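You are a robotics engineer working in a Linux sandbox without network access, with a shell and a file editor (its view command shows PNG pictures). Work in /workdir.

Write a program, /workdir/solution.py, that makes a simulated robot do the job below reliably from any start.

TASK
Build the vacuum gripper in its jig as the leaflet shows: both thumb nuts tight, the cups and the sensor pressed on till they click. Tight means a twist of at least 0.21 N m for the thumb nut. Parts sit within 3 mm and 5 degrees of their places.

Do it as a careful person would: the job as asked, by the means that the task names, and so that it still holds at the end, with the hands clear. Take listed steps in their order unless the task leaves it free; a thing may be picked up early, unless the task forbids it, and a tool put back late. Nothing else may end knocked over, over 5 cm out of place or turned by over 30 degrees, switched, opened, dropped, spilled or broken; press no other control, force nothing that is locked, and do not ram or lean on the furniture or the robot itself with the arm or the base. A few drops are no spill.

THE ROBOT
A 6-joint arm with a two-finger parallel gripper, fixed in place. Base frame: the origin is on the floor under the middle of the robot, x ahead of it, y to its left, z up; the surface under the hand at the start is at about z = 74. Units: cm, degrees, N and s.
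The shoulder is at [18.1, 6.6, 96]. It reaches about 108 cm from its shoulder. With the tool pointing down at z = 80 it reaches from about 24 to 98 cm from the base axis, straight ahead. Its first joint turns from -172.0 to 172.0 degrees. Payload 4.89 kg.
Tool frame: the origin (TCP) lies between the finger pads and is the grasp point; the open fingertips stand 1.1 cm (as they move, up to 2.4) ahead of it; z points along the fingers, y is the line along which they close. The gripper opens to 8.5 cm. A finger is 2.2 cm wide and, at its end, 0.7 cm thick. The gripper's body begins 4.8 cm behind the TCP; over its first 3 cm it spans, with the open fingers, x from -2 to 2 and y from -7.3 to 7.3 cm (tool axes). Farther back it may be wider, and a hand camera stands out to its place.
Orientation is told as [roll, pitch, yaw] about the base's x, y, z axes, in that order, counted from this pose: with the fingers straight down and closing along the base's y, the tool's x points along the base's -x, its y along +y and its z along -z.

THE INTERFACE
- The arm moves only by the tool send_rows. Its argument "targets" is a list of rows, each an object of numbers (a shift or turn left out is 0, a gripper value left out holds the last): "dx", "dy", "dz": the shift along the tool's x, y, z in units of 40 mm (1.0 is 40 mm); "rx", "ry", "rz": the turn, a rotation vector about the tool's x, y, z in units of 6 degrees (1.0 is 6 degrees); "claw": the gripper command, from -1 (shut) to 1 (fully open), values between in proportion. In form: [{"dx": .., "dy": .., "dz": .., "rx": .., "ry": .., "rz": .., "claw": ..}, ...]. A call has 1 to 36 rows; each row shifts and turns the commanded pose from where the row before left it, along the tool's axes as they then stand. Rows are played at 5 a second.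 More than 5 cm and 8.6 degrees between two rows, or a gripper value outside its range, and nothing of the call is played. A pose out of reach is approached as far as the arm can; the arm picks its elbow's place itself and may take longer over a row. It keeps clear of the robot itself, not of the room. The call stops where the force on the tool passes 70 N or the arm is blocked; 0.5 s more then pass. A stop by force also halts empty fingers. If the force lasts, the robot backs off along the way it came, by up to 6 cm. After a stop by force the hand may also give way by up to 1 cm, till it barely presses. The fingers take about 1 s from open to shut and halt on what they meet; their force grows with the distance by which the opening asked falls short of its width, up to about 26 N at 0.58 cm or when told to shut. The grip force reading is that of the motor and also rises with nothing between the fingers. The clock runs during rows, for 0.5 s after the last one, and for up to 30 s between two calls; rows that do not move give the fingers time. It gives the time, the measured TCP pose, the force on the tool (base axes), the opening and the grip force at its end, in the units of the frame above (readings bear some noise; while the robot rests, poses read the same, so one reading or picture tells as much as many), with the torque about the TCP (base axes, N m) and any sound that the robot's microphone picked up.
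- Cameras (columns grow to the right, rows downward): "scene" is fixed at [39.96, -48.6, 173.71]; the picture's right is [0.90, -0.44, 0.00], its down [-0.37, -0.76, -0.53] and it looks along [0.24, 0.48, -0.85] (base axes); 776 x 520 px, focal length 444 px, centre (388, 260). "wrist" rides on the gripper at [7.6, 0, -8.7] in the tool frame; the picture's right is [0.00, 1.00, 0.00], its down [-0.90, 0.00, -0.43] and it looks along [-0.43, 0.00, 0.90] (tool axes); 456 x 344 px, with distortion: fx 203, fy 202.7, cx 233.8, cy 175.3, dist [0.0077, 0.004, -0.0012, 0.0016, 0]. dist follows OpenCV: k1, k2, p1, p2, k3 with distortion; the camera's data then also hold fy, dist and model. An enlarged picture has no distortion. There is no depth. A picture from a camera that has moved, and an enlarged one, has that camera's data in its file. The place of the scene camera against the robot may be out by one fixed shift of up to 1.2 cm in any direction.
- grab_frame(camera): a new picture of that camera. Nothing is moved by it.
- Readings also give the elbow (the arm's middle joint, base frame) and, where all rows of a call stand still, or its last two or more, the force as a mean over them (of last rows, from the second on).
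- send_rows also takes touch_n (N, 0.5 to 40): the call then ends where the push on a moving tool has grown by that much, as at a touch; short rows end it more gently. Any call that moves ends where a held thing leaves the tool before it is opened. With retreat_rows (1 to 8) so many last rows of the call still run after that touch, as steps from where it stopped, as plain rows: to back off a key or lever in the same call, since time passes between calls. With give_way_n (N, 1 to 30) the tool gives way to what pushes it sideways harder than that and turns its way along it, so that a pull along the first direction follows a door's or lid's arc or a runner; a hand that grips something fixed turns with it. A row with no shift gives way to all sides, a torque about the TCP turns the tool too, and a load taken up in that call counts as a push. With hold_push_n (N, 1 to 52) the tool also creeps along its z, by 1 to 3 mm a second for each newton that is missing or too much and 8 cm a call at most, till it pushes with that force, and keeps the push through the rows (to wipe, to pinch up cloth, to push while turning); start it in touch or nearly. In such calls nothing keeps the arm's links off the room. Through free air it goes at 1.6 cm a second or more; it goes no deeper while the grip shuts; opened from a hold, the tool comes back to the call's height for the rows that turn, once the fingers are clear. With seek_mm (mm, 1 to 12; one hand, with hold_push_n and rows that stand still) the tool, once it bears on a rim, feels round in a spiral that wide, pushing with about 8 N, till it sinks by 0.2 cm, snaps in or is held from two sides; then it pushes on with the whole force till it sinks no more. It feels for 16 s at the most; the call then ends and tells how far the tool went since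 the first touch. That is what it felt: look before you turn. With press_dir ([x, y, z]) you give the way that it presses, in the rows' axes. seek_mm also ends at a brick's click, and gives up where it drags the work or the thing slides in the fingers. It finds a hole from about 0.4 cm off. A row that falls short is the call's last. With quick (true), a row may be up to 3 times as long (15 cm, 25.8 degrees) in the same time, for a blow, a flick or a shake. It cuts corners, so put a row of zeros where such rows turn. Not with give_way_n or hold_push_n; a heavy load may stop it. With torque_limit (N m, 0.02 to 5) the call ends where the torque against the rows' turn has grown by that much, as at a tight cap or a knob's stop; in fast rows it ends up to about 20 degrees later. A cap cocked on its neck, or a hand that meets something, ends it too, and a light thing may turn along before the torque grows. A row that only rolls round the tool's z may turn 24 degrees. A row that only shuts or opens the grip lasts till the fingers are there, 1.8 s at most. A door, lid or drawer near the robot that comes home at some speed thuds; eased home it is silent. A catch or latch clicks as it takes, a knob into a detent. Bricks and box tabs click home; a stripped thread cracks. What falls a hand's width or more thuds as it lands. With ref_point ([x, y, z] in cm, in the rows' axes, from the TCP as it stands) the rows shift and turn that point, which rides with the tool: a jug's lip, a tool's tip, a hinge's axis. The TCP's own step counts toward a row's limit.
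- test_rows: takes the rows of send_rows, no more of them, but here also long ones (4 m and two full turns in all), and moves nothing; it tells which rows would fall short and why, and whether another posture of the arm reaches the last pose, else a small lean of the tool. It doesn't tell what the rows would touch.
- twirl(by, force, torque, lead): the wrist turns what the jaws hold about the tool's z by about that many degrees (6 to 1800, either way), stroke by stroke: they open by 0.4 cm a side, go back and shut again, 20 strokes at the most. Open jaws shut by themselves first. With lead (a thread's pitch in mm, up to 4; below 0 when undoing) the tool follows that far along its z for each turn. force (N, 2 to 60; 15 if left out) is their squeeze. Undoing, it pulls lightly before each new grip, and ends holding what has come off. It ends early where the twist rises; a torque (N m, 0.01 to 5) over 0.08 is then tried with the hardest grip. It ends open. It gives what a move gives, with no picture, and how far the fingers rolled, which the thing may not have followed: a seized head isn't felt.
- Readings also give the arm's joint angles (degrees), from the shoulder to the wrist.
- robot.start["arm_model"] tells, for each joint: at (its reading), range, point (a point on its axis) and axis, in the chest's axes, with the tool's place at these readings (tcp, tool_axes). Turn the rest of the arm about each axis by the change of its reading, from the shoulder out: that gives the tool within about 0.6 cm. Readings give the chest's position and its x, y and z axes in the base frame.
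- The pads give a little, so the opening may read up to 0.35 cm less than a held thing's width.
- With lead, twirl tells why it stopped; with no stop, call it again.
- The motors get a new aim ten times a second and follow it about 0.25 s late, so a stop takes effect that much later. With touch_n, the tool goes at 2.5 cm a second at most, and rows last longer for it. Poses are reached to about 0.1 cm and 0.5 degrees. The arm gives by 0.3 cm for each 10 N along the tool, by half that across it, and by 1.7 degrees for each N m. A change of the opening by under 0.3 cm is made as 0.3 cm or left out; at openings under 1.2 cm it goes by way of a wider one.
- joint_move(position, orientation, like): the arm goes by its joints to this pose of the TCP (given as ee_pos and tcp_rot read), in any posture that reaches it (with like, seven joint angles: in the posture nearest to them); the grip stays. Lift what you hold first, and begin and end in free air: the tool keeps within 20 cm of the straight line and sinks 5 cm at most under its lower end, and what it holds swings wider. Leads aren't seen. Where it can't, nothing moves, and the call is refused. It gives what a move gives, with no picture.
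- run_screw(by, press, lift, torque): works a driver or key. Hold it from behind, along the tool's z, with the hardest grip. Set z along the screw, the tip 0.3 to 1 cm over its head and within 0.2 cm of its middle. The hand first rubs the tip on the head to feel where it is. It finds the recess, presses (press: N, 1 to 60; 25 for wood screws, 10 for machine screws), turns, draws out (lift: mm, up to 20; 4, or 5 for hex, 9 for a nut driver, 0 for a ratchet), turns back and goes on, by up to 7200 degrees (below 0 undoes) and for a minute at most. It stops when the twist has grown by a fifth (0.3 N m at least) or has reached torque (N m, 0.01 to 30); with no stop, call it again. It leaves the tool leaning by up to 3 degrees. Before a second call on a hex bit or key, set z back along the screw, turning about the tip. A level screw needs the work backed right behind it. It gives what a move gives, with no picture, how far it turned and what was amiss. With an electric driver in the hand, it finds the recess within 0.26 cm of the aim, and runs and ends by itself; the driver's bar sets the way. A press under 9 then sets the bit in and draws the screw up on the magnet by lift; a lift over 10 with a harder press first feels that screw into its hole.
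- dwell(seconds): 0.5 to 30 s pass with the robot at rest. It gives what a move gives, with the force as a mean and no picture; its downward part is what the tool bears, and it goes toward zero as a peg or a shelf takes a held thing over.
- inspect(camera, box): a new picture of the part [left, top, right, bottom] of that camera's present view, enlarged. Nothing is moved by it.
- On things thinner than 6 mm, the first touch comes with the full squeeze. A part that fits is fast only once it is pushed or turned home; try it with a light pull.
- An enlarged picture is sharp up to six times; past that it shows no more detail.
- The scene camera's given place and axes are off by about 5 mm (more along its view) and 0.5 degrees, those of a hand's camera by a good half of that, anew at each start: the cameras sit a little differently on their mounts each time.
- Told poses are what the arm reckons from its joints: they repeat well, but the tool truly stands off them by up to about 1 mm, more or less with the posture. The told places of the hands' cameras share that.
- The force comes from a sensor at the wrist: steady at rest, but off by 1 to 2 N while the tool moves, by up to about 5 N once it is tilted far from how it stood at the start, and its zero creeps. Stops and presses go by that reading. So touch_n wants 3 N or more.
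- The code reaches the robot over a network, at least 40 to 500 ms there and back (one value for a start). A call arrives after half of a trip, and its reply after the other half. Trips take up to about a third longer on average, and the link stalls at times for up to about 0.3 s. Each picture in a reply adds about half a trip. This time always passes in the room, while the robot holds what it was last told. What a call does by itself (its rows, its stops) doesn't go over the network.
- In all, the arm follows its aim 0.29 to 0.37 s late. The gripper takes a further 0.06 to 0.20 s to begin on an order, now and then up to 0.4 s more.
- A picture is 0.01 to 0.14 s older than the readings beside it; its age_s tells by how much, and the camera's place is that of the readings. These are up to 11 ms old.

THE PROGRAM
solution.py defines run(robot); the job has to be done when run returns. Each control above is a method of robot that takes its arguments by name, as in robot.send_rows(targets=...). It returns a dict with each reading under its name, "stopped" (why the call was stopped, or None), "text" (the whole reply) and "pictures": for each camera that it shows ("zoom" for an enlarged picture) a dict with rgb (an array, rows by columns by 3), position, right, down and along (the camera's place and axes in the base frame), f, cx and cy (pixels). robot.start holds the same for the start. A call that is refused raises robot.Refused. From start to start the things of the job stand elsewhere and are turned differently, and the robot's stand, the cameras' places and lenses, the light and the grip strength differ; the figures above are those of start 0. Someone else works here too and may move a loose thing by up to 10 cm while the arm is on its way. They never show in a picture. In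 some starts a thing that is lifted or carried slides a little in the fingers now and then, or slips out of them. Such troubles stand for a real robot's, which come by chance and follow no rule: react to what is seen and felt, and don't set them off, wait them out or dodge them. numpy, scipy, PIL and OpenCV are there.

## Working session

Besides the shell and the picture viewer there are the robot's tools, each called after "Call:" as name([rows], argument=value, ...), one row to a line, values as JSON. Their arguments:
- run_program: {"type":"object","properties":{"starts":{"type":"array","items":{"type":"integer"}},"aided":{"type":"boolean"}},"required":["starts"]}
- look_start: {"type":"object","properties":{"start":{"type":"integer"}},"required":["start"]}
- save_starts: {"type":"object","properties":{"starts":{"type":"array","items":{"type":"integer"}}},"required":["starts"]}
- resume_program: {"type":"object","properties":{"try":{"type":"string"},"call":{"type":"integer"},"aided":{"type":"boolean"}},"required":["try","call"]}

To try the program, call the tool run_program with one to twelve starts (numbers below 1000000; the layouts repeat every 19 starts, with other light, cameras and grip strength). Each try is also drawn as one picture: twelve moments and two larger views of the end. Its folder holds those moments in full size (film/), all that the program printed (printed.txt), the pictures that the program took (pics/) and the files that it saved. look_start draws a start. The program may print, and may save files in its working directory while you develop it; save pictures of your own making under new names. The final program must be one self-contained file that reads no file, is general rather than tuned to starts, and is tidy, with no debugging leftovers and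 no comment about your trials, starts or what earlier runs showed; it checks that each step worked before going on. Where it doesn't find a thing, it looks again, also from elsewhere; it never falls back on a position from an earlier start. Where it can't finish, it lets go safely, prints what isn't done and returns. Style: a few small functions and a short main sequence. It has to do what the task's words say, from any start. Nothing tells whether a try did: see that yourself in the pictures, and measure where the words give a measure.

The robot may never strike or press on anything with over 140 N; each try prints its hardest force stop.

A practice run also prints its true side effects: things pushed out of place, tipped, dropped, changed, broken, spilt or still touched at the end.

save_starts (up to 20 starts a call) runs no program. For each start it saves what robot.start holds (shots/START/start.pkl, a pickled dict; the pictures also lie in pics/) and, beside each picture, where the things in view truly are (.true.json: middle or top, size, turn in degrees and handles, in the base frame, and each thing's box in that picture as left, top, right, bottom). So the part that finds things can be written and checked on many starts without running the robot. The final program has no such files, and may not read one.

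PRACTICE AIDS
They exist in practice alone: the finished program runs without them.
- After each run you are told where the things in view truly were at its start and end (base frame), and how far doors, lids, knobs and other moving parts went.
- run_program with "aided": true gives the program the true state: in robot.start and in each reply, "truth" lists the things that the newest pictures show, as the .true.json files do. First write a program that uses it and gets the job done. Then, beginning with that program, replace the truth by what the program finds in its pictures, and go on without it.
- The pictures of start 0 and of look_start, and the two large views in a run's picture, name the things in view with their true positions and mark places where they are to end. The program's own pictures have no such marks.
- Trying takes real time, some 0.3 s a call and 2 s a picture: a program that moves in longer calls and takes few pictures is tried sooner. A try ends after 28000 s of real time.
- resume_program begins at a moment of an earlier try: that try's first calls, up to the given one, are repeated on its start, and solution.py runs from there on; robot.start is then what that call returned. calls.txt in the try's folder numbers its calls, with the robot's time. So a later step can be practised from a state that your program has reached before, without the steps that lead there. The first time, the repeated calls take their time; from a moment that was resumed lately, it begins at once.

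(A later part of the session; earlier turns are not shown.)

View /workdir/runs/011_start3/film.png

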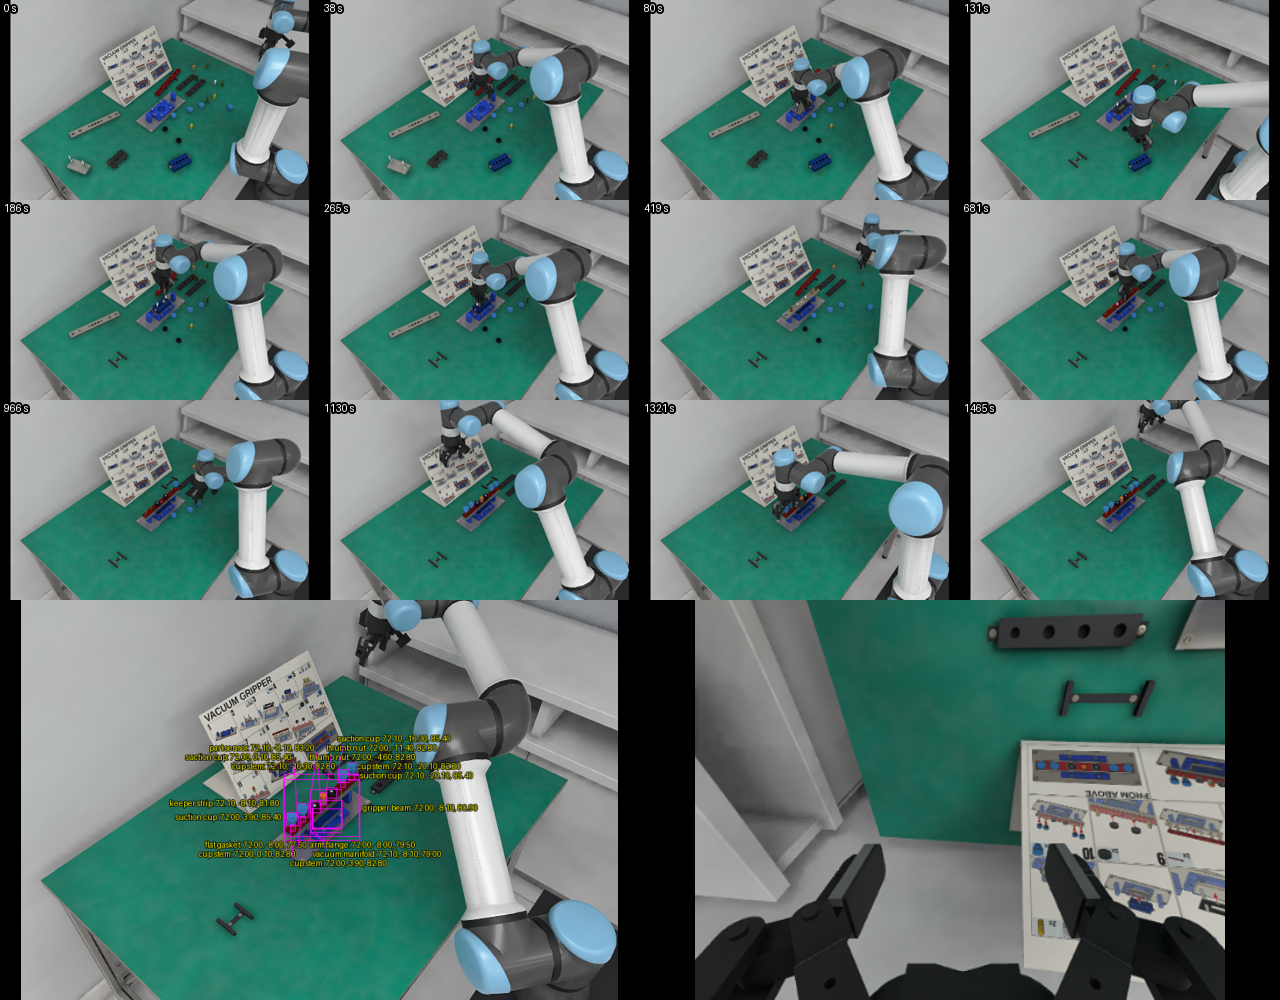

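```bash
cd /workdir && sed -n '1,330p' runs/011_start3/log.txt | cut -c1-170
```

```text
. 0 (37.64 -41.18 109.34|0.0 -0.0 0.0) F[0. 0. 0.] w8.51 t0.0 
. 1 (37.60 -41.19 109.98|-0.1 0.0 0.0) F[ 0.3 -0.3  0. ] w8.51 t1.0 
. 2 (71.21 0.13 112.76|-0.1 0.1 0.0) F[ 0.1 -0.7  0. ] w8.51 t5.1 
> survey  t5 r5
 . 4 (58.63 -46.86 102.79|0.3 -0.1 0.1) F[0.8 0.  0.4] w8.51 t9.7 
 . 6 (58.69 -20.81 103.00|-0.1 -0.2 0.0) F[ 0.5 -0.6  0.3] w8.51 t12.5 
 . 8 (58.75 6.13 103.04|0.0 0.2 0.0) F[ 1.  -0.2  0.5] w8.51 t15.2 
 . 10 (58.66 33.10 103.09|0.0 -0.1 -0.1) F[ 1.1  0.3 -0.1] w8.51 t18.0 
 . 12 (85.75 32.34 103.09|1.4 -3.7 -0.1) F[0.2 0.1 0.6] w8.51 t20.8 
 . 14 (87.77 6.09 102.89|0.3 -0.1 -0.0) F[ 0.4  0.1 -0.2] w8.51 t23.6 
 . 16 (87.65 -20.84 103.16|0.1 0.2 0.1) F[ 1.  -0.1  0.3] w8.51 t26.4 
 . 18 (82.52 -43.81 102.89|-6.1 -10.5 0.8) F[0.2 0.  0.5] w8.51 t29.0 
 update d001 + stem(57.31 -30.14 73.97|0.0 -0.0 -0.0) m1.93 ejector(55.93 -35.13 74.00|0.0 -0.0 -0.0) m1.90 stem(72.35 -41.53 73.97|-0.0 0.0 -0.0) m1.85 filter(62.16 -45.
 update d002 + cup(57.78 -24.64 74.00|0.0 -0.0 0.0) m2.00 cup(44.96 -33.73 74.00|-0.0 0.0 0.0) m1.95 cup(60.40 -17.88 74.00|0.0 -0.0 0.0) m1.94 stem(72.42 -41.44 73.97|-0
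 update d003 + cup(64.63 -8.73 74.00|-0.0 -0.0 0.0) m1.88 gasket(68.16 28.45 75.00|-0.0 0.0 90.1) m1.82 manifold(44.98 11.24 74.00|-0.0 0.0 70.5) m1.80 nut(62.67 0.60 74.
 update d004 + flange(78.37 43.13 74.00|0.0 0.0 18.9) m1.45 - 
 update d005 + beam(92.20 21.56 74.00|-0.0 -0.0 73.9) m1.88 flange(77.97 42.82 74.00|0.0 -0.0 19.1) m1.85 - 
 update d006 +  - 
 update d007 + keeper(84.03 -28.16 75.00|-0.0 -0.0 98.9) m1.83 - 
 update d008 + stem(72.46 -41.65 73.97|-0.0 -0.0 0.0) m1.96 stem(74.40 -55.59 73.97|-0.0 0.0 -0.0) m1.84 sensor(79.80 -48.22 74.00|0.0 0.0 0.0) m1.77 - 
> calibrate  t29 r36
 . 20 (72.45 -8.02 87.86|0.2 -0.4 -90.1) F[ 0.2 -0.4  0.6] w8.51 t38.3 
 . 22 (73.73 -10.02 95.59|-0.1 15.2 -60.1) F[ 0.3 -0.3 -0.3] w8.51 t40.7 
 . 24 (66.97 -7.94 88.90|-0.1 -19.8 0.0) F[0.3 0.3 0.9] w8.51 t44.3 
 . 26 (72.33 -3.64 89.32|-0.1 19.9 89.9) F[ 0.2 -1.1  0.2] w8.51 t48.5 
 . 28 (72.29 -11.22 97.50|0.1 0.0 90.2) F[ 0.5  0.  -0.1] w8.51 t50.5 
 . 30 (72.43 -9.46 87.02|-0.2 -10.0 89.8) F[ 0.7 -0.1  0.1] w8.51 t52.4 
corr (0.10 -0.15 -0.24|-0.1 -0.1 0.2) jig (72.10 -7.92 74.02|0.0 -0.0 90.1) leaflet (89.53 -18.11 74.00|0.0 -61.0 0.2)
cup(57.78 -24.64 74.02|0.0 -0.0 0.0) m2.00
stem(72.46 -41.65 73.99|-0.0 -0.0 0.0) m1.96
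cup(44.96 -33.73 74.02|-0.0 0.0 0.0) m1.95
cup(60.40 -17.88 74.02|0.0 -0.0 0.0) m1.94
stem(57.31 -30.14 73.99|0.0 -0.0 -0.0) m1.93
ejector(55.93 -35.13 74.02|0.0 -0.0 -0.0) m1.90
cup(64.63 -8.73 74.02|-0.0 -0.0 0.0) m1.88
ejector(53.22 -9.20 74.02|-0.0 -0.0 0.0) m1.88
beam(92.20 21.56 74.01|-0.0 -0.0 73.9) m1.88
filter(62.21 -45.48 74.02|0.0 0.0 -0.0) m1.88
flange(77.97 42.82 74.02|0.0 -0.0 19.1) m1.85
stem(74.40 -55.59 73.99|-0.0 0.0 -0.0) m1.84
keeper(84.03 -28.16 75.02|-0.0 -0.0 98.9) m1.83
gasket(68.16 28.45 75.02|-0.0 0.0 90.1) m1.82
manifold(44.98 11.24 74.02|-0.0 0.0 70.5) m1.80
stem(58.09 -47.51 73.99|-0.0 -0.0 -0.0) m1.78
sensor(79.80 -48.22 74.02|0.0 0.0 0.0) m1.77
nut(52.99 1.59 74.02|-0.0 -0.0 0.0) m1.71
nut(62.67 0.60 74.02|-0.0 -0.0 0.0) m1.60
> do  flange@0 t52 r58
 < plan_grasp G(77.97 42.82 77.38|0.0 0.0 19.1) o6.1 True
 > examine  flange(77.97 42.82 74.02|0.0 -0.0 19.1) m1.85 19.13 t52 r58
  . 32 (78.85 43.29 93.67|-0.1 0.1 19.4) F[0.4 0.  0. ] w8.51 t58.5 
  update d009 + flange(77.79 42.95 74.02|-0.0 -0.0 18.8) m1.91 - 
 < examine flange(77.79 42.95 74.02|-0.0 -0.0 18.8) m1.91 
 > take  flange(77.79 42.95 74.02|-0.0 -0.0 18.8) m1.91  t58 r63
  < plan_grasp G(77.79 42.95 77.38|0.0 -0.0 18.8) o6.1 True
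  . 34 (77.84 42.94 80.55|0.1 -0.0 18.6) F[ 0.9  0.2 -0.2] w6.12 t60.9 
  fit measure flange 0.86 d [-0.03 -0.02  0.01] [ 0.   -0.    0.03] (77.76 42.94 74.03|0.0 -0.0 18.8) d010
  < plan_grasp G(77.76 42.94 77.39|0.0 -0.0 18.8) o6.1 True
  . 36 (77.79 42.86 80.65|0.1 -0.0 18.9) F[0.5 0.1 0.3] w6.12 t62.5 
  . 37 (77.73 42.95 77.40|0.1 -0.0 18.9) F[ 0.  -0.2  0.3] w6.12 t64.7 
  . 38 (77.72 42.94 77.40|0.0 0.0 18.6) F[ 0.4 -0.5  0.9] w4.81 t67.0 
  fit sight_load flange 0.93 d [ 0.03 -0.04 -0.03] [-0.11 -0.28 -0.16] (77.76 42.92 74.06|0.1 -0.3 18.8) d011
  . 40 (77.72 42.98 79.39|0.0 0.0 18.6) F[ 1.  -0.8 -3. ] w4.81 t68.8 
 < take True
 > line_up  flange@0 t69 r74
  . 41 (72.11 -7.93 81.55|-0.1 0.4 89.8) F[ 0.6  0.  -2.4] w4.81 t74.0 
  fit sight_load flange 0.80 d [ 0.06 -0.04  0.04] [ 0.09 -0.03 -0.04] (72.20 -7.98 78.16|-0.1 0.1 90.0) d012
  . 43 (72.06 -7.83 79.86|-0.1 0.4 89.8) F[ 0.3 -0.3 -2.8] w4.81 t75.6 
  . 44 (71.98 -7.92 79.83|-0.1 0.4 89.8) F[ 0.2  0.2 -2.7] w4.81 t76.7 
  . 45 (72.07 -7.85 79.87|0.1 0.1 90.2) F[ 0.2 -0.1 -2.9] w4.81 t77.8 
 < line_up (72.10 -7.92 75.02|0.0 0.0 90.1)
 > lower  (72.10 -7.92 75.02|0.0 0.0 90.1) flange@0 0 t78 r84
  < height 1.47
  . 46 (72.06 -7.85 78.40|0.1 0.1 90.2) F[ 0.2 -0.2 -2.6] w4.81 t80.0 ['stopped in row 6: TOUCH']
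  < height -0.00
 . 47 (72.06 -7.85 78.41|0.1 0.1 90.2) F[ 0.3 -0.3 -0.2] w6.04 t81.3 
 . 48 (72.02 -7.86 82.42|0.1 0.1 90.2) F[ 0.8 -0.4 -0.6] w6.04 t82.7 
 > is_home  flange@0 t83 r88
  . 49 (72.08 -9.44 92.55|0.0 0.1 90.2) F[ 0.7 -0.2  0. ] w6.04 t84.2 
  fit is_home flange 0.93 d [ 0.04 -0.    0.1 ] [ 0.23 -0.01  0.21] (72.14 -7.91 75.12|-0.0 -0.2 90.3) d013
  fit is_home flange 0.91 d [0.04 0.02 0.  ] [0.   0.   0.25] (72.14 -7.90 75.02|0.0 -0.0 90.3) d014
 < is_home True
> do  gasket@0 t84 r90
 < plan_grasp G(68.16 28.45 76.93|0.0 -0.0 -89.9) o6.1 True
 > examine  gasket(68.16 28.45 75.02|-0.0 0.0 90.1) m1.82 -89.91 t84 r90
  . 51 (68.28 27.26 90.49|-0.1 0.0 -90.2) F[ 0.3 -0.4 -0.5] w6.04 t90.4 
  update d015 + gasket(68.06 28.57 75.02|0.0 0.0 90.1) m1.98 - 
 < examine gasket(68.06 28.57 75.02|0.0 0.0 90.1) m1.98 
 > take  gasket(68.06 28.57 75.02|0.0 0.0 90.1) m1.98  t90 r94
  < plan_grasp G(68.06 28.57 76.93|0.0 -0.0 -89.9) o6.1 True
  . 53 (68.02 28.56 80.16|-0.1 0.1 -89.7) F[0.5 0.5 0.3] w6.04 t92.3 
  fit measure gasket 0.97 d [-0.01  0.   -0.11] [-0.28  0.04  0.02] (68.05 28.57 74.91|0.0 0.3 90.1) d016
  < plan_grasp G(68.05 28.57 76.82|0.0 -0.0 -89.9) o6.1 True
  . 55 (68.06 28.62 80.06|0.2 -0.2 -90.0) F[-0.2 -0.2  0.2] w6.04 t93.8 
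  . 56 (68.08 28.54 76.78|0.1 -0.2 -90.0) F[ 0.6 -0.3  0.1] w6.04 t96.0 
  . 57 (68.07 28.56 76.79|-0.1 0.1 -90.0) F[ 0.3 -0.5  0.6] w4.81 t98.3 
  fit sight_load gasket 0.93 d [-0.    0.05 -0.02] [-0.09 -0.   -0.14] (68.12 28.57 74.93|0.0 0.3 90.1) d017
  . 59 (68.09 28.55 78.79|-0.1 0.1 -90.0) F[ 1.  -0.2 -0.5] w4.81 t100.1 
 < take True
 > line_up  gasket@0 t100 r102
  . 60 (72.16 -7.97 87.78|0.0 0.3 -89.5) F[ 0.   0.  -0.4] w4.81 t104.1 
  fit sight_load gasket 0.88 d [ 0.04 -0.04 -0.02] [-0.01  0.11  0.06] (72.18 -7.91 85.94|-0.1 -0.0 90.6) d018
  fit line_up flange 0.36 d [-0.02 -0.02  0.  ] [-0.    0.   -0.01] (72.12 -7.91 75.02|0.0 -0.0 90.3) d019
  . 62 (72.12 -7.92 86.14|0.0 0.2 -90.0) F[ 0.3 -0.2  0.5] w4.81 t105.8 
  . 63 (72.05 -7.98 86.13|0.0 0.2 -90.0) F[ 0.4 -0.4  0.4] w4.81 t106.9 
  . 64 (72.14 -7.98 86.11|-0.4 0.6 -89.5) F[ 0.2 -0.2 -0.3] w4.81 t107.9 
 < line_up (72.12 -7.91 77.32|0.0 0.0 90.3)
 > lower  (72.12 -7.91 77.32|0.0 0.0 90.3) gasket@0 0.45 t108 r111
  < height 6.95
  . 65 (72.13 -8.01 83.66|-0.4 0.6 -89.5) F[0.5 0.  0.8] w4.81 t110.8 ['stopped in row 11: TOUCH']
  < height 4.50
  . 66 (72.00 -7.99 79.52|0.2 1.2 -90.1) F[ 1.  -0.7  2. ] w4.81 t119.6 ['the tool went since the first touch: [-0.16, 0.01, -4.12]', 'stopped in row 4: it sank and bears
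  < height 0.36
 . 67 (72.00 -8.00 79.52|0.2 1.2 -90.1) F[ 0.3 -0.6  0.5] w6.04 t121.1 
 . 68 (72.08 -7.96 88.03|0.2 1.2 -90.1) F[ 0.1 -0.6  0.2] w6.04 t123.1 
 > is_home  gasket@0 t123 r127
  . 69 (72.17 -9.31 86.93|-0.2 0.2 -90.1) F[0.5 0.  0.2] w6.04 t124.2 
  fit is_home flange 0.61 d [-0.07 -0.08  0.  ] [-0.    0.   -0.25] (72.05 -7.99 75.02|0.0 -0.0 90.1) d020
  fit is_home gasket 0.95 d [-0.01  0.06  0.04] [-0.13 -0.08 -0.12] (72.04 -7.93 77.35|-0.1 0.1 89.9) d021
  fit is_home gasket 0.95 d [-0.01  0.05  0.  ] [-0.    0.   -0.15] (72.04 -7.94 77.32|0.0 0.0 89.9) d022
 < is_home True
> do  manifold@0 t124 r129
 < plan_grasp G(44.98 11.24 76.98|0.0 -0.0 70.5) o6.1 True
 > examine  manifold(44.98 11.24 74.02|-0.0 0.0 70.5) m1.80 70.54 t124 r129
  . 71 (45.21 12.15 91.47|-0.1 0.2 70.6) F[ 0.1 -0.6 -0.1] w6.04 t130.8 
  update d023 + manifold(44.74 11.34 74.02|-0.0 0.0 70.5) m1.96 nut(52.80 1.77 74.02|-0.0 -0.0 0.0) m1.75 - 
 < examine manifold(44.74 11.34 74.02|-0.0 0.0 70.5) m1.96 
 > take  manifold(44.74 11.34 74.02|-0.0 0.0 70.5) m1.96  t131 r134
  < plan_grasp G(44.74 11.34 76.98|0.0 -0.0 70.5) o6.1 True
  . 73 (44.75 11.42 80.21|-0.1 -0.1 70.5) F[0.1 0.1 0.2] w6.04 t133.1 
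  fit measure manifold 0.98 d [ 0.    0.   -0.03] [-0.    0.    0.08] (44.74 11.34 73.99|-0.0 0.0 70.6) d024
  < plan_grasp G(44.74 11.34 76.95|0.0 -0.0 70.6) o6.1 True
  . 75 (44.75 11.33 80.15|-0.1 -0.2 70.5) F[ 0.3 -0.1  0.4] w6.04 t134.6 
  . 76 (44.75 11.31 76.94|0.2 0.3 70.5) F[ 0.2 -0.6  0.7] w6.04 t136.8 
  . 77 (44.72 11.32 76.92|0.3 0.3 70.5) F[-0.4 -0.1  0.7] w4.81 t138.9 
  fit sight_load manifold 0.96 d [-0.   -0.09  0.04] [-0.06  0.01 -0.07] (44.80 11.33 73.95|0.4 0.0 70.6) d025
  . 79 (44.70 11.34 78.91|0.3 0.3 70.5) F[ 0.4 -0.3 -3.1] w4.81 t140.8 
 < take True
 > line_up  manifold@0 t141 r144
  . 80 (71.94 -8.10 88.96|0.0 0.2 89.9) F[ 0.  -0.2 -2.5] w4.81 t144.5 
  fit sight_load manifold 0.95 d [ 0.02  0.02 -0.01] [0.03 0.04 0.01] (72.01 -8.09 86.00|0.0 -0.0 90.0) d026
  fit line_up flange 0.82 d [ 0.02 -0.01 -0.  ] [-0. -0.  0.] (72.07 -8.00 75.02|0.0 -0.0 90.1) d027
  . 82 (72.06 -8.00 87.21|0.0 0.3 90.0) F[ 0.7 -0.2 -2. ] w4.81 t146.2 
  . 83 (72.07 -8.00 87.20|-0.0 0.3 89.9) F[ 0.7 -0.1 -1.9] w4.81 t147.3 
  . 84 (71.91 -7.98 87.21|-0.0 0.3 89.9) F[ 0.5 -0.1 -2.4] w4.81 t148.4 
 < line_up (72.07 -8.00 77.62|0.0 0.0 90.1)
 > lower  (72.07 -8.00 77.62|0.0 0.0 90.1) manifold@0 0 t148 r157
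  < height 6.64
  . 85 (71.99 -8.04 80.61|-0.1 0.3 89.9) F[-0.4  0.4  3.2] w4.81 t153.8 
  < height 0.04
 . 86 (71.98 -8.03 80.61|-0.3 0.3 90.0) F[ 1.8 -2.   2.8] w4.81 t154.9 
 . 87 (71.98 -8.02 80.61|-0.1 0.3 90.0) F[ 0.1 -0.9  0.4] w6.08 t156.6 
 . 88 (71.92 -8.00 84.45|-0.1 0.3 90.0) F[ 0.2 -0.2  0.1] w6.08 t158.1 
 > is_home  manifold@0 t158 r172
  . 89 (72.02 -7.45 89.38|-0.1 -0.0 90.0) F[ 0.5 -0.6  0.1] w6.08 t159.4 
  fit is_home gasket 0.00 d [0. 0. 0.] [0. 0. 0.] (72.04 -7.94 77.32|0.0 0.0 89.9) d028
  fit is_home manifold 0.86 d [0.03 0.02 0.  ] [-0.18  0.04  0.01] (72.10 -7.99 77.62|0.0 0.2 90.1) d029
  fit is_home manifold 0.84 d [ 0.03  0.02 -0.  ] [-0.    0.    0.01] (72.10 -7.98 77.62|0.0 0.0 90.1) d030
 < is_home True
> do  ejector@-1.7 t159 r174
 < plan_grasp G(55.93 -35.13 78.54|-0.0 -0.0 0.0) o2.5 True
 < plan_grasp G(53.22 -9.20 78.54|-0.0 -0.0 0.0) o2.5 True
 > examine  ejector(55.93 -35.13 74.02|0.0 -0.0 -0.0) m1.90 -0.00 t159 r175
  . 91 (58.08 -35.13 87.58|0.4 -0.3 0.2) F[0.6 0.  0.6] w6.08 t163.3 
  update d031 + stem(57.15 -30.03 73.99|0.0 -0.0 0.0) m2.05 ejector(55.73 -35.07 74.02|0.0 -0.0 -0.0) m1.99 - 
 < examine ejector(55.73 -35.07 74.02|0.0 -0.0 -0.0) m1.99 
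 > take  ejector(55.73 -35.07 74.02|0.0 -0.0 -0.0) m1.99  t163 r178
  < plan_grasp G(55.73 -35.07 78.54|0.0 -0.0 -0.0) o2.5 True
  . 93 (55.69 -35.12 81.74|0.0 0.2 0.2) F[ 0.3 -0.1  0.2] w2.49 t165.2 
  fit measure ejector 0.90 d [-0.01  0.01 -0.  ] [ 0. -0. -0.] (55.73 -35.05 74.02|0.0 -0.0 -0.0) d032
  < plan_grasp G(55.73 -35.05 78.54|0.0 -0.0 -0.0) o2.5 True
  . 95 (55.69 -35.12 81.74|-0.0 0.2 -0.2) F[0.8 0.  0.2] w2.49 t166.7 
  . 96 (55.79 -35.09 78.53|-0.4 -0.1 -0.2) F[ 0.4 -0.5  0.8] w2.49 t168.8 
  . 97 (55.79 -35.09 78.53|-0.4 -0.1 -0.2) F[ 0.2 -0.3  0.7] w1.20 t170.5 
  fit sight_load ejector 0.79 d [-0.03 -0.02 -0.  ] [-0.09  0.01  0.  ] (55.76 -35.14 74.02|-0.3 0.0 -0.0) d033
  . 99 (55.78 -35.08 80.50|-0.4 -0.1 -0.2) F[ 0.6 -0.5 -0.3] w1.20 t172.3 
 < take True
 > line_up  ejector@-1.7 t172 r188
  . 100 (72.02 -9.52 86.89|-0.2 -0.1 90.3) F[ 0.7 -0.2  0.3] w1.20 t176.8 
  fit sight_load ejector 0.78 d [0.02 0.01 0.11] [-0.04  0.02  0.  ] (72.05 -9.58 82.27|-0.1 0.0 90.3) d034
  fit line_up manifold 0.87 d [-0.03  0.01  0.  ] [-0. -0.  0.] (72.07 -7.97 77.62|-0.0 0.0 90.1) d035
  . 102 (72.06 -9.67 85.18|-0.2 -0.1 90.3) F[0.1 0.  0. ] w1.20 t178.5 
  . 103 (72.05 -9.65 85.16|-0.2 -0.1 89.8) F[ 0.4 -0.2  0.2] w1.20 t179.6 
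 < line_up (72.07 -9.67 78.32|0.0 0.0 90.1)
 > lower  (72.07 -9.67 78.32|0.0 0.0 90.1) ejector@-1.7 0 t180 r196
  < height 2.22
  . 104 (71.99 -9.59 82.87|-0.2 -0.1 89.8) F[ 0.6 -0.2  2.4] w1.20 t182.1 
  < height -0.07
 . 105 (72.06 -9.56 82.77|0.0 -0.4 89.8) F[ 0.6 -0.1  0.7] w2.36 t183.6 
 . 106 (72.00 -9.53 86.77|0.0 -0.4 89.8) F[ 0.7 -0.5  0. ] w2.36 t185.0 
 > is_home  ejector@-1.7 t185 r201
  . 107 (72.05 -9.26 90.55|0.0 0.3 89.8) F[ 0.1 -0.9 -0.3] w2.36 t186.3 
  fit is_home manifold 0.86 d [ 0.04 -0.02  0.  ] [-0.    0.   -0.02] (72.11 -7.99 77.62|0.0 0.0 90.0) d036
  fit is_home ejector 0.90 d [-0.06 -0.    0.11] [ 0.01 -0.06  0.  ] (72.05 -9.69 78.43|-0.1 -0.0 90.0) d037
  fit is_home ejector 0.86 d [-0.07  0.02  0.  ] [-0. -0. -0.] (72.05 -9.67 78.32|-0.0 0.0 90.0) d038
 < is_home True
> do  filter@0 t186 r203
 < plan_grasp G(62.21 -45.48 78.54|0.0 -0.0 -0.0) o2.5 True
 > examine  filter(62.21 -45.48 74.02|0.0 0.0 -0.0) m1.88 0.00 t186 r203
  . 109 (64.29 -45.51 87.58|0.3 0.3 -0.1) F[0.2 0.4 0. ] w2.36 t190.1 
  update d039 + filter(61.90 -45.55 74.02|0.0 0.0 -0.0) m1.98 - 
 < examine filter(61.90 -45.55 74.02|0.0 0.0 -0.0) m1.98 
 > take  filter(61.90 -45.55 74.02|0.0 0.0 -0.0) m1.98  t190 r207
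  < plan_grasp G(61.90 -45.55 78.54|-0.0 -0.0 0.0) o2.5 True
  . 111 (61.87 -45.52 81.76|-0.2 -0.1 0.0) F[ 0.8 -0.5  0.7] w2.36 t191.9 
  fit measure filter 0.89 d [ 0.01 -0.02  0.  ] [ 0. -0. -0.] (61.90 -45.57 74.02|0.0 0.0 -0.0) d040
  < plan_grasp G(61.90 -45.57 78.54|-0.0 -0.0 0.0) o2.5 True
  . 113 (61.95 -45.62 81.68|-0.2 0.0 0.0) F[ 0.6 -0.5  0.5] w2.36 t193.4 
  . 114 (61.93 -45.56 78.58|0.1 -0.4 -0.0) F[ 0.6 -0.9  0.3] w2.36 t195.5 
  . 115 (61.93 -45.56 78.58|0.1 -0.4 -0.0) F[ 0.3 -0.9  0. ] w1.20 t197.2 
  fit sight_load filter 0.94 d [0.03 0.   0.  ] [-0.13 -0.03  0.  ] (61.88 -45.55 74.02|0.2 -0.0 -0.0) d041
  . 117 (61.91 -45.55 80.53|0.1 -0.4 -0.0) F[ 0.5 -0.3 -0.4] w1.20 t199.0 
 < take True
 > line_up  filter@0 t199 r217
  . 118 (72.07 -7.94 86.86|0.0 -0.7 90.1) F[ 0.5 -0.2  0.7] w1.20 t204.0 
  fit sight_load filter 0.57 d [ 0.01 -0.02  0.04] [ 0.01 -0.   -0.  ] (72.08 -7.97 82.26|0.1 -0.3 90.1) d042
 !! line_up Setback('the filter has slid in the fingers')
 > recover  t204 r225
  . 120 (72.07 -7.93 89.99|0.0 -0.7 90.1) F[ 1.2 -0.4 -0.2] w1.20 t205.8 
  > put_down  t206 r226
   < plan_rest (59.16 -7.90 78.62|-179.9 0.4 -179.9)
   . 121 (59.14 -7.91 80.67|-0.3 -0.2 0.0) F[ 0.3 -0.4  0.4] w1.20 t209.9 
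   . 122 (59.18 -7.93 78.57|0.1 -0.5 -0.0) F[ 0.1 -0.6  1.7] w1.20 t211.8 
   . 123 (59.18 -7.93 78.57|0.1 -0.5 -0.0) F[ 0.1 -0.6  0.3] w2.43 t213.2 
   . 124 (59.09 -7.92 81.76|0.1 -0.5 -0.0) F[ 0.2 -0.6  0.2] w2.43 t214.7 
 < plan_grasp G(59.12 -7.94 78.49|-0.0 -0.0 0.0) o2.5 True
 > examine  filter(59.13 -7.93 73.97|0.2 -0.1 0.0) m2.00 0.00 t215 r235
  . 125 (61.23 -7.89 87.70|-0.2 -0.1 0.0) F[ 0.3 -1.   0. ] w2.43 t216.0 
  update d043 + filter(59.18 -7.94 74.02|0.0 0.0 -0.0) m1.98 - nut(62.67 0.60 74.02|-0.0 -0.0 0.0) m1.60
 < examine filter(59.18 -7.94 74.02|0.0 0.0 -0.0) m1.98 
 > take  filter(59.18 -7.94 74.02|0.0 0.0 -0.0) m1.98  t216 r238
  < plan_grasp G(59.18 -7.94 78.54|0.0 -0.0 -0.0) o2.5 True
  . 127 (59.12 -7.99 81.70|0.0 0.1 0.0) F[ 0.8 -0.8  0.2] w2.39 t217.8 
  fit measure filter 0.90 d [-0.02 -0.01 -0.  ] [ 0. -0. -0.] (59.16 -7.95 74.01|0.0 -0.0 -0.0) d044
  < plan_grasp G(59.16 -7.95 78.53|-0.0 -0.0 0.0) o2.5 True
  . 129 (59.10 -7.91 81.71|-0.1 0.1 0.0) F[ 0.8 -1.   0.6] w2.43 t219.3 
  . 130 (59.27 -7.94 78.62|-0.1 0.1 0.0) F[ 0.3 -0.4  0.1] w2.39 t221.4 
  . 131 (59.26 -7.94 78.61|-0.1 0.1 0.0) F[ 0.4 -0.3  0.2] w1.20 t223.1 
  fit sight_load filter 0.95 d [ 0.01 -0.    0.  ] [-0.17 -0.04 -0.  ] (59.15 -7.94 74.01|0.1 -0.0 0.0) d045
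  . 133 (59.21 -7.92 80.57|-0.1 0.1 0.0) F[ 0.5 -0.3 -0.1] w1.20 t224.9 
 < take True
 > line_up  filter@0 t225 r247
  . 134 (72.12 -7.94 86.84|-0.2 -0.2 90.1) F[ 0.3 -0.9  0.2] w1.20 t228.9 
  fit sight_load filter 0.90 d [ 0.01 -0.04  0.01] [-0.    0.04 -0.  ] (72.17 -8.04 82.23|-0.0 -0.3 90.1) d046
  fit line_up manifold 0.98 d [-0.02 -0.01  0.  ] [ 0.   -0.    0.01] (72.09 -8.00 77.62|0.0 0.0 90.1) d047
  . 136 (71.99 -7.80 85.19|-0.5 0.2 90.0) F[ 0.2 -0.5  0.4] w1.20 t230.6 
  . 137 (72.06 -7.90 85.21|0.2 0.1 90.0) F[-0.1 -0.3  0.3] w1.20 t231.7 
  . 138 (72.07 -7.91 85.21|-0.4 0.2 90.4) F[ 0.  -0.4  0.5] w1.20 t232.7 
 < line_up (72.09 -8.00 78.32|0.0 0.0 90.1)
 > lower  (72.09 -8.00 78.32|0.0 0.0 90.1) filter@0 0 t233 r256
  < height 2.28
  . 139 (72.02 -7.93 82.87|-0.3 0.2 90.4) F[0.  0.2 2.7] w1.20 t235.4 
  < height -0.06
 . 140 (72.06 -7.94 82.69|-0.3 0.2 90.4) F[-0.2 -0.1  0.4] w2.36 t236.7 
 . 141 (72.06 -7.93 86.73|-0.3 0.2 90.4) F[ 0.7 -0.7  0.1] w2.36 t238.2 
 > is_home  filter@0 t238 r266
  . 142 (72.09 -7.64 90.52|0.0 -0.2 90.4) F[ 0.2 -0.5  0. ] w2.36 t239.4 
  fit is_home manifold 0.87 d [-0.01  0.03  0.  ] [0.   0.   0.06] (72.08 -7.97 77.62|0.0 0.0 90.1) d048
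  fit is_home filter 0.79 d [ 0.01 -0.01 -0.03] [ 0.02  0.   -0.  ] (72.08 -7.98 78.29|0.0 -0.0 90.1) d049
  fit is_home filter 0.82 d [ 0.01 -0.03  0.  ] [ 0. -0. -0.] (72.09 -8.00 78.32|-0.0 -0.0 90.1) d050
 < is_home True
> do  ejector@1.7 t239 r268
 < plan_grasp G(53.22 -9.20 78.54|-0.0 -0.0 0.0) o2.5 True
 > examine  ejector(53.22 -9.20 74.02|-0.0 -0.0 0.0) m1.88 -0.00 t239 r268
  . 144 (55.29 -9.12 87.77|-0.2 -0.3 -0.2) F[ 0.4 -1.1  0.1] w2.36 t243.2 
  update d051 + ejector(53.01 -9.10 74.02|0.0 0.0 -0.0) m1.99 - 
 < examine ejector(53.01 -9.10 74.02|0.0 0.0 -0.0) m1.99 
 > take  ejector(53.01 -9.10 74.02|0.0 0.0 -0.0) m1.99  t243 r271
  < plan_grasp G(53.01 -9.10 78.54|0.0 -0.0 -0.0) o2.5 True
  . 146 (52.92 -9.12 81.78|0.2 0.1 -0.2) F[0.5 0.  0.7] w2.36 t245.0 
  fit measure ejector 0.92 d [-0.01 -0.02 -0.  ] [ 0.  0. -0.] (53.00 -9.12 74.02|0.0 0.0 -0.0) d052
  < plan_grasp G(53.00 -9.12 78.54|0.0 -0.0 -0.0) o2.5 True
  . 148 (53.02 -9.08 81.67|-0.1 0.5 0.3) F[ 0.1 -0.4  0.2] w2.36 t246.4 
  . 149 (53.03 -9.10 78.57|-0.1 -0.2 -0.2) F[ 0.9 -0.7  0.5] w2.36 t248.5 
  . 150 (53.03 -9.10 78.56|-0.1 -0.2 -0.2) F[ 0.6 -0.8  0.4] w1.20 t250.2 
  fit sight_load ejector 0.99 d [ 0.01 -0.02  0.  ] [-0.16 -0.03  0.  ] (52.99 -9.12 74.01|0.1 -0.0 0.0) d053
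  . 152 (53.01 -9.12 80.61|-0.1 -0.2 -0.2) F[ 0.3 -0.3  0.1] w1.20 t252.0 
 < take True
 > line_up  ejector@1.7 t252 r279
  . 153 (72.07 -6.22 86.77|-0.2 -0.4 90.1) F[ 0.3 -0.4  0. ] w1.20 t255.9 
  fit sight_load ejector 0.95 d [ 0.02 -0.03  0.06] [-0.02  0.03  0.  ] (72.13 -6.26 82.16|-0.0 -0.2 90.1) d054
  fit line_up manifold 0.90 d [ 0.01 -0.02 -0.  ] [-0. -0.  0.] (72.09 -8.00 77.62|0.0 0.0 90.1) d055
  . 155 (72.04 -6.19 85.14|-0.4 -0.1 90.5) F[ 0.2 -0.8  0.7] w1.20 t257.6 
  . 156 (71.96 -6.29 85.13|0.1 0.2 89.9) F[-0.2 -0.6  0.4] w1.20 t258.7 
  . 157 (72.06 -6.20 85.23|-0.1 -0.6 90.3) F[ 0.5 -0.6  0.1] w1.20 t259.7 
 < line_up (72.09 -6.30 78.32|0.0 0.0 90.1)
 > lower  (72.09 -6.30 78.32|0.0 0.0 90.1) ejector@1.7 0 t260 r288
  < height 2.31
  . 158 (72.06 -6.23 84.68|-0.1 -0.4 90.2) F[ 0.4 -1.3  0.5] w1.20 t261.5 ['stopped in row 5: TOUCH']
  < height 1.76
  . 159 (72.09 -6.23 82.86|-0.2 -0.5 90.2) F[ 0.7 -0.6  1.7] w1.20 t264.7 ['the tool went since the first touch: [0.03, 0.01, -1.8]', 'stopped in row 4: it sank and bears
  < height -0.06
 . 160 (72.09 -6.23 82.86|-0.2 -0.5 90.2) F[ 0.6 -0.7  0.3] w2.43 t266.1 
 . 161 (72.09 -6.23 86.83|-0.2 -0.5 90.2) F[ 0.2 -0.3 -0.2] w2.43 t267.6 
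 > is_home  ejector@1.7 t268 r300
  . 162 (72.06 -5.85 90.50|-0.1 0.2 90.2) F[ 0.4 -0.4 -0.1] w2.43 t268.9 
  fit is_home manifold 0.93 d [0.07 0.02 0.  ] [ 0.    0.   -0.34] (72.16 -7.98 77.62|0.0 0.0 89.8) d056
  fit is_home ejector 0.79 d [ 0.01 -0.01  0.01] [ 0.02  0.   -0.  ] (72.17 -6.29 78.33|0.0 -0.0 89.8) d057
  fit is_home ejector 0.79 d [ 0.01 -0.01  0.  ] [0. 0. 0.] (72.17 -6.28 78.32|0.0 -0.0 89.8) d058
 < is_home True
> do  beam@0 t269 r302
 < plan_grasp G(92.20 21.56 76.56|0.0 -0.0 73.9) o4.9 True
 > examine  beam(92.20 21.56 74.01|-0.0 -0.0 73.9) m1.88 73.94 t269 r302
  . 164 (90.46 20.52 96.63|-3.2 -2.0 73.9) F[ 0.5 -0.5 -0.1] w2.43 t272.3 
  update d059 + beam(91.94 21.58 74.02|0.0 -0.0 73.8) m1.88 - 
 < examine beam(91.94 21.58 74.02|0.0 -0.0 73.8) m1.88 
 > take  beam(91.94 21.58 74.02|0.0 -0.0 73.8) m1.88  t272 r306
  < plan_grasp G(91.94 21.58 76.56|0.0 -0.0 73.8) o4.9 True
  . 166 (92.05 21.67 79.82|-0.1 -0.0 73.9) F[ 0.7 -0.1 -0.2] w4.96 t274.9 
  fit measure beam 1.00 d [-0.01 -0.01 -0.  ] [-0.    0.    0.01] (91.94 21.58 74.02|0.0 0.0 73.8) d060
  < plan_grasp G(91.94 21.58 76.56|0.0 -0.0 73.8) o4.9 True
  . 168 (91.93 21.60 79.85|-0.1 -0.1 73.9) F[ 0.7 -0.3 -0.2] w4.96 t276.5 
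  . 169 (91.92 21.55 76.51|-0.1 -0.1 73.8) F[-0.3 -0.3  0.6] w4.96 t278.7 
  . 170 (91.94 21.54 76.51|-0.1 -0.1 73.9) F[ 0.7 -0.3  0.3] w3.59 t280.4 
  fit sight_load beam 1.00 d [ 0.07 -0.05 -0.01] [-0.01 -0.01  0.05] (91.98 21.49 74.02|-0.1 -0.0 73.9) d061
  . 172 (91.91 21.54 78.52|-0.1 -0.1 73.9) F[ 0.3 -0.6 -2.1] w3.59 t282.2 
 < take True
 > line_up  beam@0 t282 r323
  . 173 (72.11 -7.88 88.52|0.0 -0.0 89.8) F[ 0.6 -0.6 -2.3] w3.59 t286.1 
  fit sight_load beam 0.95 d [ 0.01 -0.01  0.02] [-0.   -0.16 -0.07] (72.17 -7.93 86.02|0.0 -0.1 89.8) d062
  fit line_up flange 0.00 d [0. 0. 0.] [0. 0. 0.] (72.18 -7.97 75.02|0.0 0.0 89.8) d063
  . 175 (72.07 -7.94 86.82|0.0 -0.0 89.8) F[ 0.  -0.7 -2.4] w3.59 t287.9 
  . 176 (72.13 -7.86 86.70|0.0 -0.0 89.8) F[ 0.4 -0.5 -2.3] w3.59 t288.9 
  . 177 (72.14 -7.98 86.74|0.0 -0.0 89.3) F[ 0.1 -0.4 -2.7] w3.59 t290.0 
 < line_up (72.18 -7.97 80.22|0.0 0.0 89.8)
 > lower  (72.18 -7.97 80.22|0.0 0.0 89.8) beam@0 0 t290 r340
  < height 4.02
  . 178 (72.12 -7.95 84.29|-0.0 -0.3 89.4) F[ 0.2 -0.3 -2. ] w3.59 t293.0 ['stopped in row 11: TOUCH']
  < height 1.57
  . 179 (71.97 -7.99 82.78|-0.1 1.0 90.0) F[ 0.7 -0.5 -0.8] w3.59 t298.1 ['the tool went since the first touch: [-0.14, 0.0, -1.38]', 'stopped in row 4: it sank and bears
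```

```bash
cd /workdir && grep -A32 '> do  sensor' runs/011_start3/log.txt | head -50| cut -c1-220; echo; grep -A32 '> do  sensor' runs/011_start10/log.txt | sed -n '18,34p' | cut -c1-220; echo ==== 2;  sed -n '118,135p' runs/011_start2/log.txt | cut -c1-200; grep -A30 '> line_up  beam' runs/011_start2/log.txt | head -32 | cut -c1-240
```

```text
> do  sensor@0 t1054 r1325
 < plan_grasp G(79.80 -48.22 77.64|-0.0 -0.0 0.0) o3.1 True
 > examine  sensor(79.80 -48.22 74.02|0.0 0.0 0.0) m1.77 -0.00 t1054 r1325
  . 467 (81.01 -47.74 87.98|-2.1 -3.7 0.2) F[ 1.1 -0.3  0.7] w3.88 t1058.4 
  update d170 + sensor(79.54 -48.15 74.02|0.0 0.0 -0.0) m1.92 - 
 < examine sensor(79.54 -48.15 74.02|0.0 0.0 -0.0) m1.92 
 > take  sensor(79.54 -48.15 74.02|0.0 0.0 -0.0) m1.92  t1058 r1329
  < plan_grasp G(79.54 -48.15 77.64|-0.0 -0.0 0.0) o3.1 True
  . 469 (79.57 -48.18 80.76|0.2 0.1 -0.1) F[ 1.7 -1.4  0.4] w3.08 t1060.4 
  fit measure sensor 0.92 d [-0.    0.    0.01] [-0.  0.  0.] (79.53 -48.15 74.02|0.0 0.0 0.0) d171
  < plan_grasp G(79.53 -48.15 77.64|-0.0 -0.0 0.0) o3.1 True
  . 471 (79.50 -48.10 80.86|-0.2 -0.2 -0.1) F[ 1.  -0.9  0.5] w3.08 t1061.9 
  . 472 (79.58 -48.20 77.66|0.3 0.1 -0.1) F[ 0.9 -1.3  0.4] w3.08 t1064.1 
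  . 473 (79.59 -48.20 77.66|0.3 0.1 -0.1) F[ 1.1 -0.7  0.6] w1.77 t1065.7 
  fit sight_load sensor 0.79 d [-0.01 -0.02 -0.01] [-0.04 -0.01 -0.  ] (79.54 -48.20 74.03|0.3 -0.0 -0.0) d172
  . 475 (79.57 -48.14 79.67|0.2 0.1 -0.1) F[ 0.6 -1.   0.5] w1.77 t1067.6 
 < take True
 > line_up  sensor@0 t1068 r1337
  . 476 (72.14 -7.93 87.56|0.1 0.3 90.2) F[ 0.9 -1.   0.4] w1.77 t1072.6 
  fit sight_load sensor 0.64 d [ 0.01 -0.02  0.03] [-0.02 -0.02 -0.  ] (72.17 -8.00 83.90|0.2 0.2 90.2) d173
  fit line_up keeper 0.85 d [-0.03  0.01  0.  ] [-0. -0. -0.] (72.16 -8.02 81.42|-0.0 0.0 90.2) d174
  . 478 (72.13 -7.98 85.91|-0.1 -0.0 90.2) F[ 1.2 -0.5  0.6] w1.77 t1074.3 
 < line_up (72.16 -8.02 81.47|0.0 0.0 90.2)
 > press_home  (72.16 -8.02 81.47|0.0 0.0 90.2) sensor@0 t1074 r1346
  < height 0.78
  . 479 (72.10 -7.91 85.34|-0.2 -0.1 90.2) F[0.6 0.  1. ] w1.77 t1076.0 ['stopped in row 4: TOUCH']
  < height 0.21
  . 480 (72.12 -7.88 85.20|-0.3 -0.1 90.3) F[-4.8  5.  26.6] w1.77 t1078.5 ['heard: snap']
  . 481 (72.12 -7.88 85.20|-0.2 -0.2 90.3) F[-0.9  3.6  9.6] w1.77 t1079.6 
 . 482 (72.12 -7.88 85.20|-0.2 -0.2 90.3) F[-0.1  3.6  5.3] w1.77 t1080.7 
 . 483 (72.12 -7.87 85.20|-0.2 -0.1 90.2) F[ 1.1 -1.1  0.7] w2.93 t1082.6 
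 . 484 (72.09 -8.04 89.05|-0.3 -0.1 90.2) F[ 1.  -1.   0.2] w2.93 t1084.0 
 > is_home  sensor@0 t1084 r1365

 > line_up  sensor@0 t973 r1354
  . 437 (77.14 1.87 87.54|0.0 0.4 89.6) F[ 0.  -0.7 -1.4] w1.76 t977.6 
  fit sight_load sensor 0.62 d [ 0.01 -0.03  0.07] [ 0.01 -0.02  0.  ] (77.22 1.87 83.89|0.1 0.2 89.6) d166
  fit line_up keeper 0.78 d [0.07 0.   0.  ] [-0.  0. -0.] (77.12 1.89 81.37|-0.0 -0.0 89.6) d167
  . 439 (77.01 1.87 85.94|-0.3 0.1 89.6) F[-0.2 -1.1 -0.8] w1.76 t979.1 
 < line_up (77.12 1.89 81.42|0.0 0.0 89.6)
 > press_home  (77.12 1.89 81.42|0.0 0.0 89.6) sensor@0 t979 r1362
  < height 0.87
  . 440 (77.02 1.99 85.49|-0.3 -0.0 89.6) F[ 0.3  0.1 -1. ] w1.76 t980.7 ['stopped in row 4: TOUCH']
  < height 0.42
  . 441 (77.03 1.92 84.51|-0.1 -0.0 89.7) F[-7.9  2.8 23.8] w1.76 t983.1 ['heard: snap']
  . 442 (77.03 1.92 84.52|-0.2 -0.0 89.7) F[-2.3  0.7  9.2] w1.76 t984.1 
 . 443 (77.03 1.92 84.52|-0.1 -0.0 89.6) F[-3.   2.3  5.4] w1.76 t985.1 
 . 444 (77.03 1.92 84.52|-0.1 -0.0 89.7) F[ 0.3 -0.3 -0.5] w2.95 t986.9 
 . 445 (77.04 1.84 88.24|-0.1 -0.0 89.7) F[ 0.1 -0.9 -0.9] w2.95 t988.3 
 > is_home  sensor@0 t988 r1394
==== 2
 < is_home True
> do  manifold@0 t124 r124
 < plan_grasp G(67.49 4.62 76.88|0.0 -0.0 -41.5) o6.1 True
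 > examine  manifold(67.49 4.62 73.92|-0.0 0.0 138.5) m1.85 -41.47 t124 r124
  . 70 (68.16 3.97 91.43|-0.1 0.1 -41.3) F[ 1.2 -0.3 -0.5] w6.00 t129.7 
  update d023 + manifold(67.54 4.79 73.92|0.0 0.0 138.8) m1.88 - 
 < examine manifold(67.54 4.79 73.92|0.0 0.0 138.8) m1.88 
 > take  manifold(67.54 4.79 73.92|0.0 0.0 138.8) m1.88  t130 r129
  < plan_grasp G(67.54 4.79 76.88|0.0 -0.0 -41.2) o6.1 True
  . 72 (67.55 4.80 80.10|0.1 0.1 -41.2) F[ 1.2 -0.3  0. ] w6.00 t132.3 
  fit measure manifold 0.44 d [ 0. -0. -0.] [-0.   -0.    0.01] (67.54 4.79 73.92|0.0 0.0 138.8) d024
  update d025 + manifold(61.80 7.86 73.92|-0.0 -0.0 137.0) m1.90 - 
 !! take Setback('the manifold is not where it was')
 > recover  t132 r133
  . 75 (67.54 4.77 89.89|0.3 -0.1 -41.2) F[ 0.8 -0.8 -0.5] w6.00 t136.1 
  update d026 + manifold(61.81 7.83 73.92|-0.0 -0.0 137.1) m1.94 beam(79.42 8.89 73.92|-0.0 -0.0 92.1) m1.75 - 
 < plan_grasp G(61.81 7.83 76.88|0.0 -0.0 -42.9) o6.1 True
 > examine  manifold(61.81 7.83 73.92|-0.0 -0.0 137.1) m1.94 -42.88 t136 r137
 > line_up  beam@0 t294 r368
  . 165 (66.95 -18.01 88.27|0.1 0.1 -90.3) F[ 0.9 -0.7 -2.9] w3.60 t297.9 
  fit sight_load beam 0.91 d [ 0.02 -0.01  0.4 ] [-0.    0.09  0.12] (66.95 -17.98 85.31|-0.1 -0.5 89.6) d062
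  fit line_up flange 0.00 d [0. 0. 0.] [-0. -0.  0.] (66.98 -17.94 74.92|0.0 0.0 89.8) d063
  . 167 (67.00 -17.96 87.16|0.2 -0.6 -89.9) F[ 1.3 -0.9 -2.4] w3.60 t300.0 
  . 168 (66.98 -17.95 87.06|-0.2 -0.2 -89.9) F[ 1.4 -0.6 -2.1] w3.60 t301.1 
 < line_up (66.98 -17.94 80.12|0.0 0.0 89.8)
 > lower  (66.98 -17.94 80.12|0.0 0.0 89.8) beam@0 0 t301 r381
  < height 3.98
  . 169 (66.98 -17.92 83.28|-0.2 -0.3 -89.9) F[ 1.5 -0.3 -2.5] w3.60 t305.1 ['stopped in row 14: TOUCH']
  < height 0.20
  . 170 (67.00 -18.05 83.24|-0.1 0.2 -89.8) F[ 1.2 -0.5 -2.3] w3.60 t313.5 ['the tool went since the first touch: [0.01, -0.13, -0.04]', 'stopped in row 4: it sank and bears again, or is held from two sides']
  < height 0.16
 . 171 (67.00 -18.05 83.25|-0.1 0.2 -89.8) F[ 1.5 -0.5 -0.3] w4.80 t315.0 
 . 172 (67.06 -18.09 87.27|-0.1 0.2 -89.8) F[ 1.2 -0.7 -0.3] w4.80 t316.5 
 > is_home  beam@0 t316 r430
  . 173 (66.95 -19.05 90.44|-0.1 0.2 -89.8) F[ 0.5 -1.  -0.4] w4.80 t317.7 
  fit is_home manifold 0.79 d [-0.08  0.02 -0.  ] [ 0.   -0.   -0.13] (67.04 -17.99 77.52|0.0 0.0 89.7) d064
  fit is_home beam 0.82 d [ 0.09 -0.02  0.28] [0.16 0.04 0.3 ] (66.99 -17.95 80.40|0.0 -0.2 90.0) d065
 < is_home False
 > recover  t318 r432
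  . 175 (66.95 -19.04 90.47|-0.1 0.2 -89.8) F[ 0.7 -1.1 -0.3] w4.80 t319.5 
  update d066 + stem(45.60 -19.99 73.89|-0.0 0.0 0.0) m1.90 - 
 > survey  7 34 t320 r435
  . 177 (57.34 -49.99 99.07|0.0 -0.1 -0.1) F[ 1.  -0.3 -0.1] w8.52 t324.4 
  . 179 (57.33 -23.87 98.92|-0.3 -0.1 -0.2) F[ 1.5 -1.1 -0.6] w8.52 t327.4 
  . 181 (57.35 2.96 98.93|-0.3 0.3 0.2) F[ 1.3 -0.4  0.1] w8.52 t330.5 
  . 183 (57.40 30.03 99.12|0.1 -0.0 0.2) F[ 1.  -0.5 -0.4] w8.52 t333.6 
  . 185 (86.37 29.85 99.12|0.5 -0.1 -0.2) F[ 1.5  0.5 -0.1] w8.52 t337.0 
  . 187 (86.38 2.89 98.97|0.0 -0.2 -0.2) F[ 1.5 -0.2 -0.1] w8.52 t340.1 
  . 189 (86.55 -23.85 99.06|-0.4 0.1 0.3) F[ 1.4 -0.2 -0.3] w8.52 t344.1 
```

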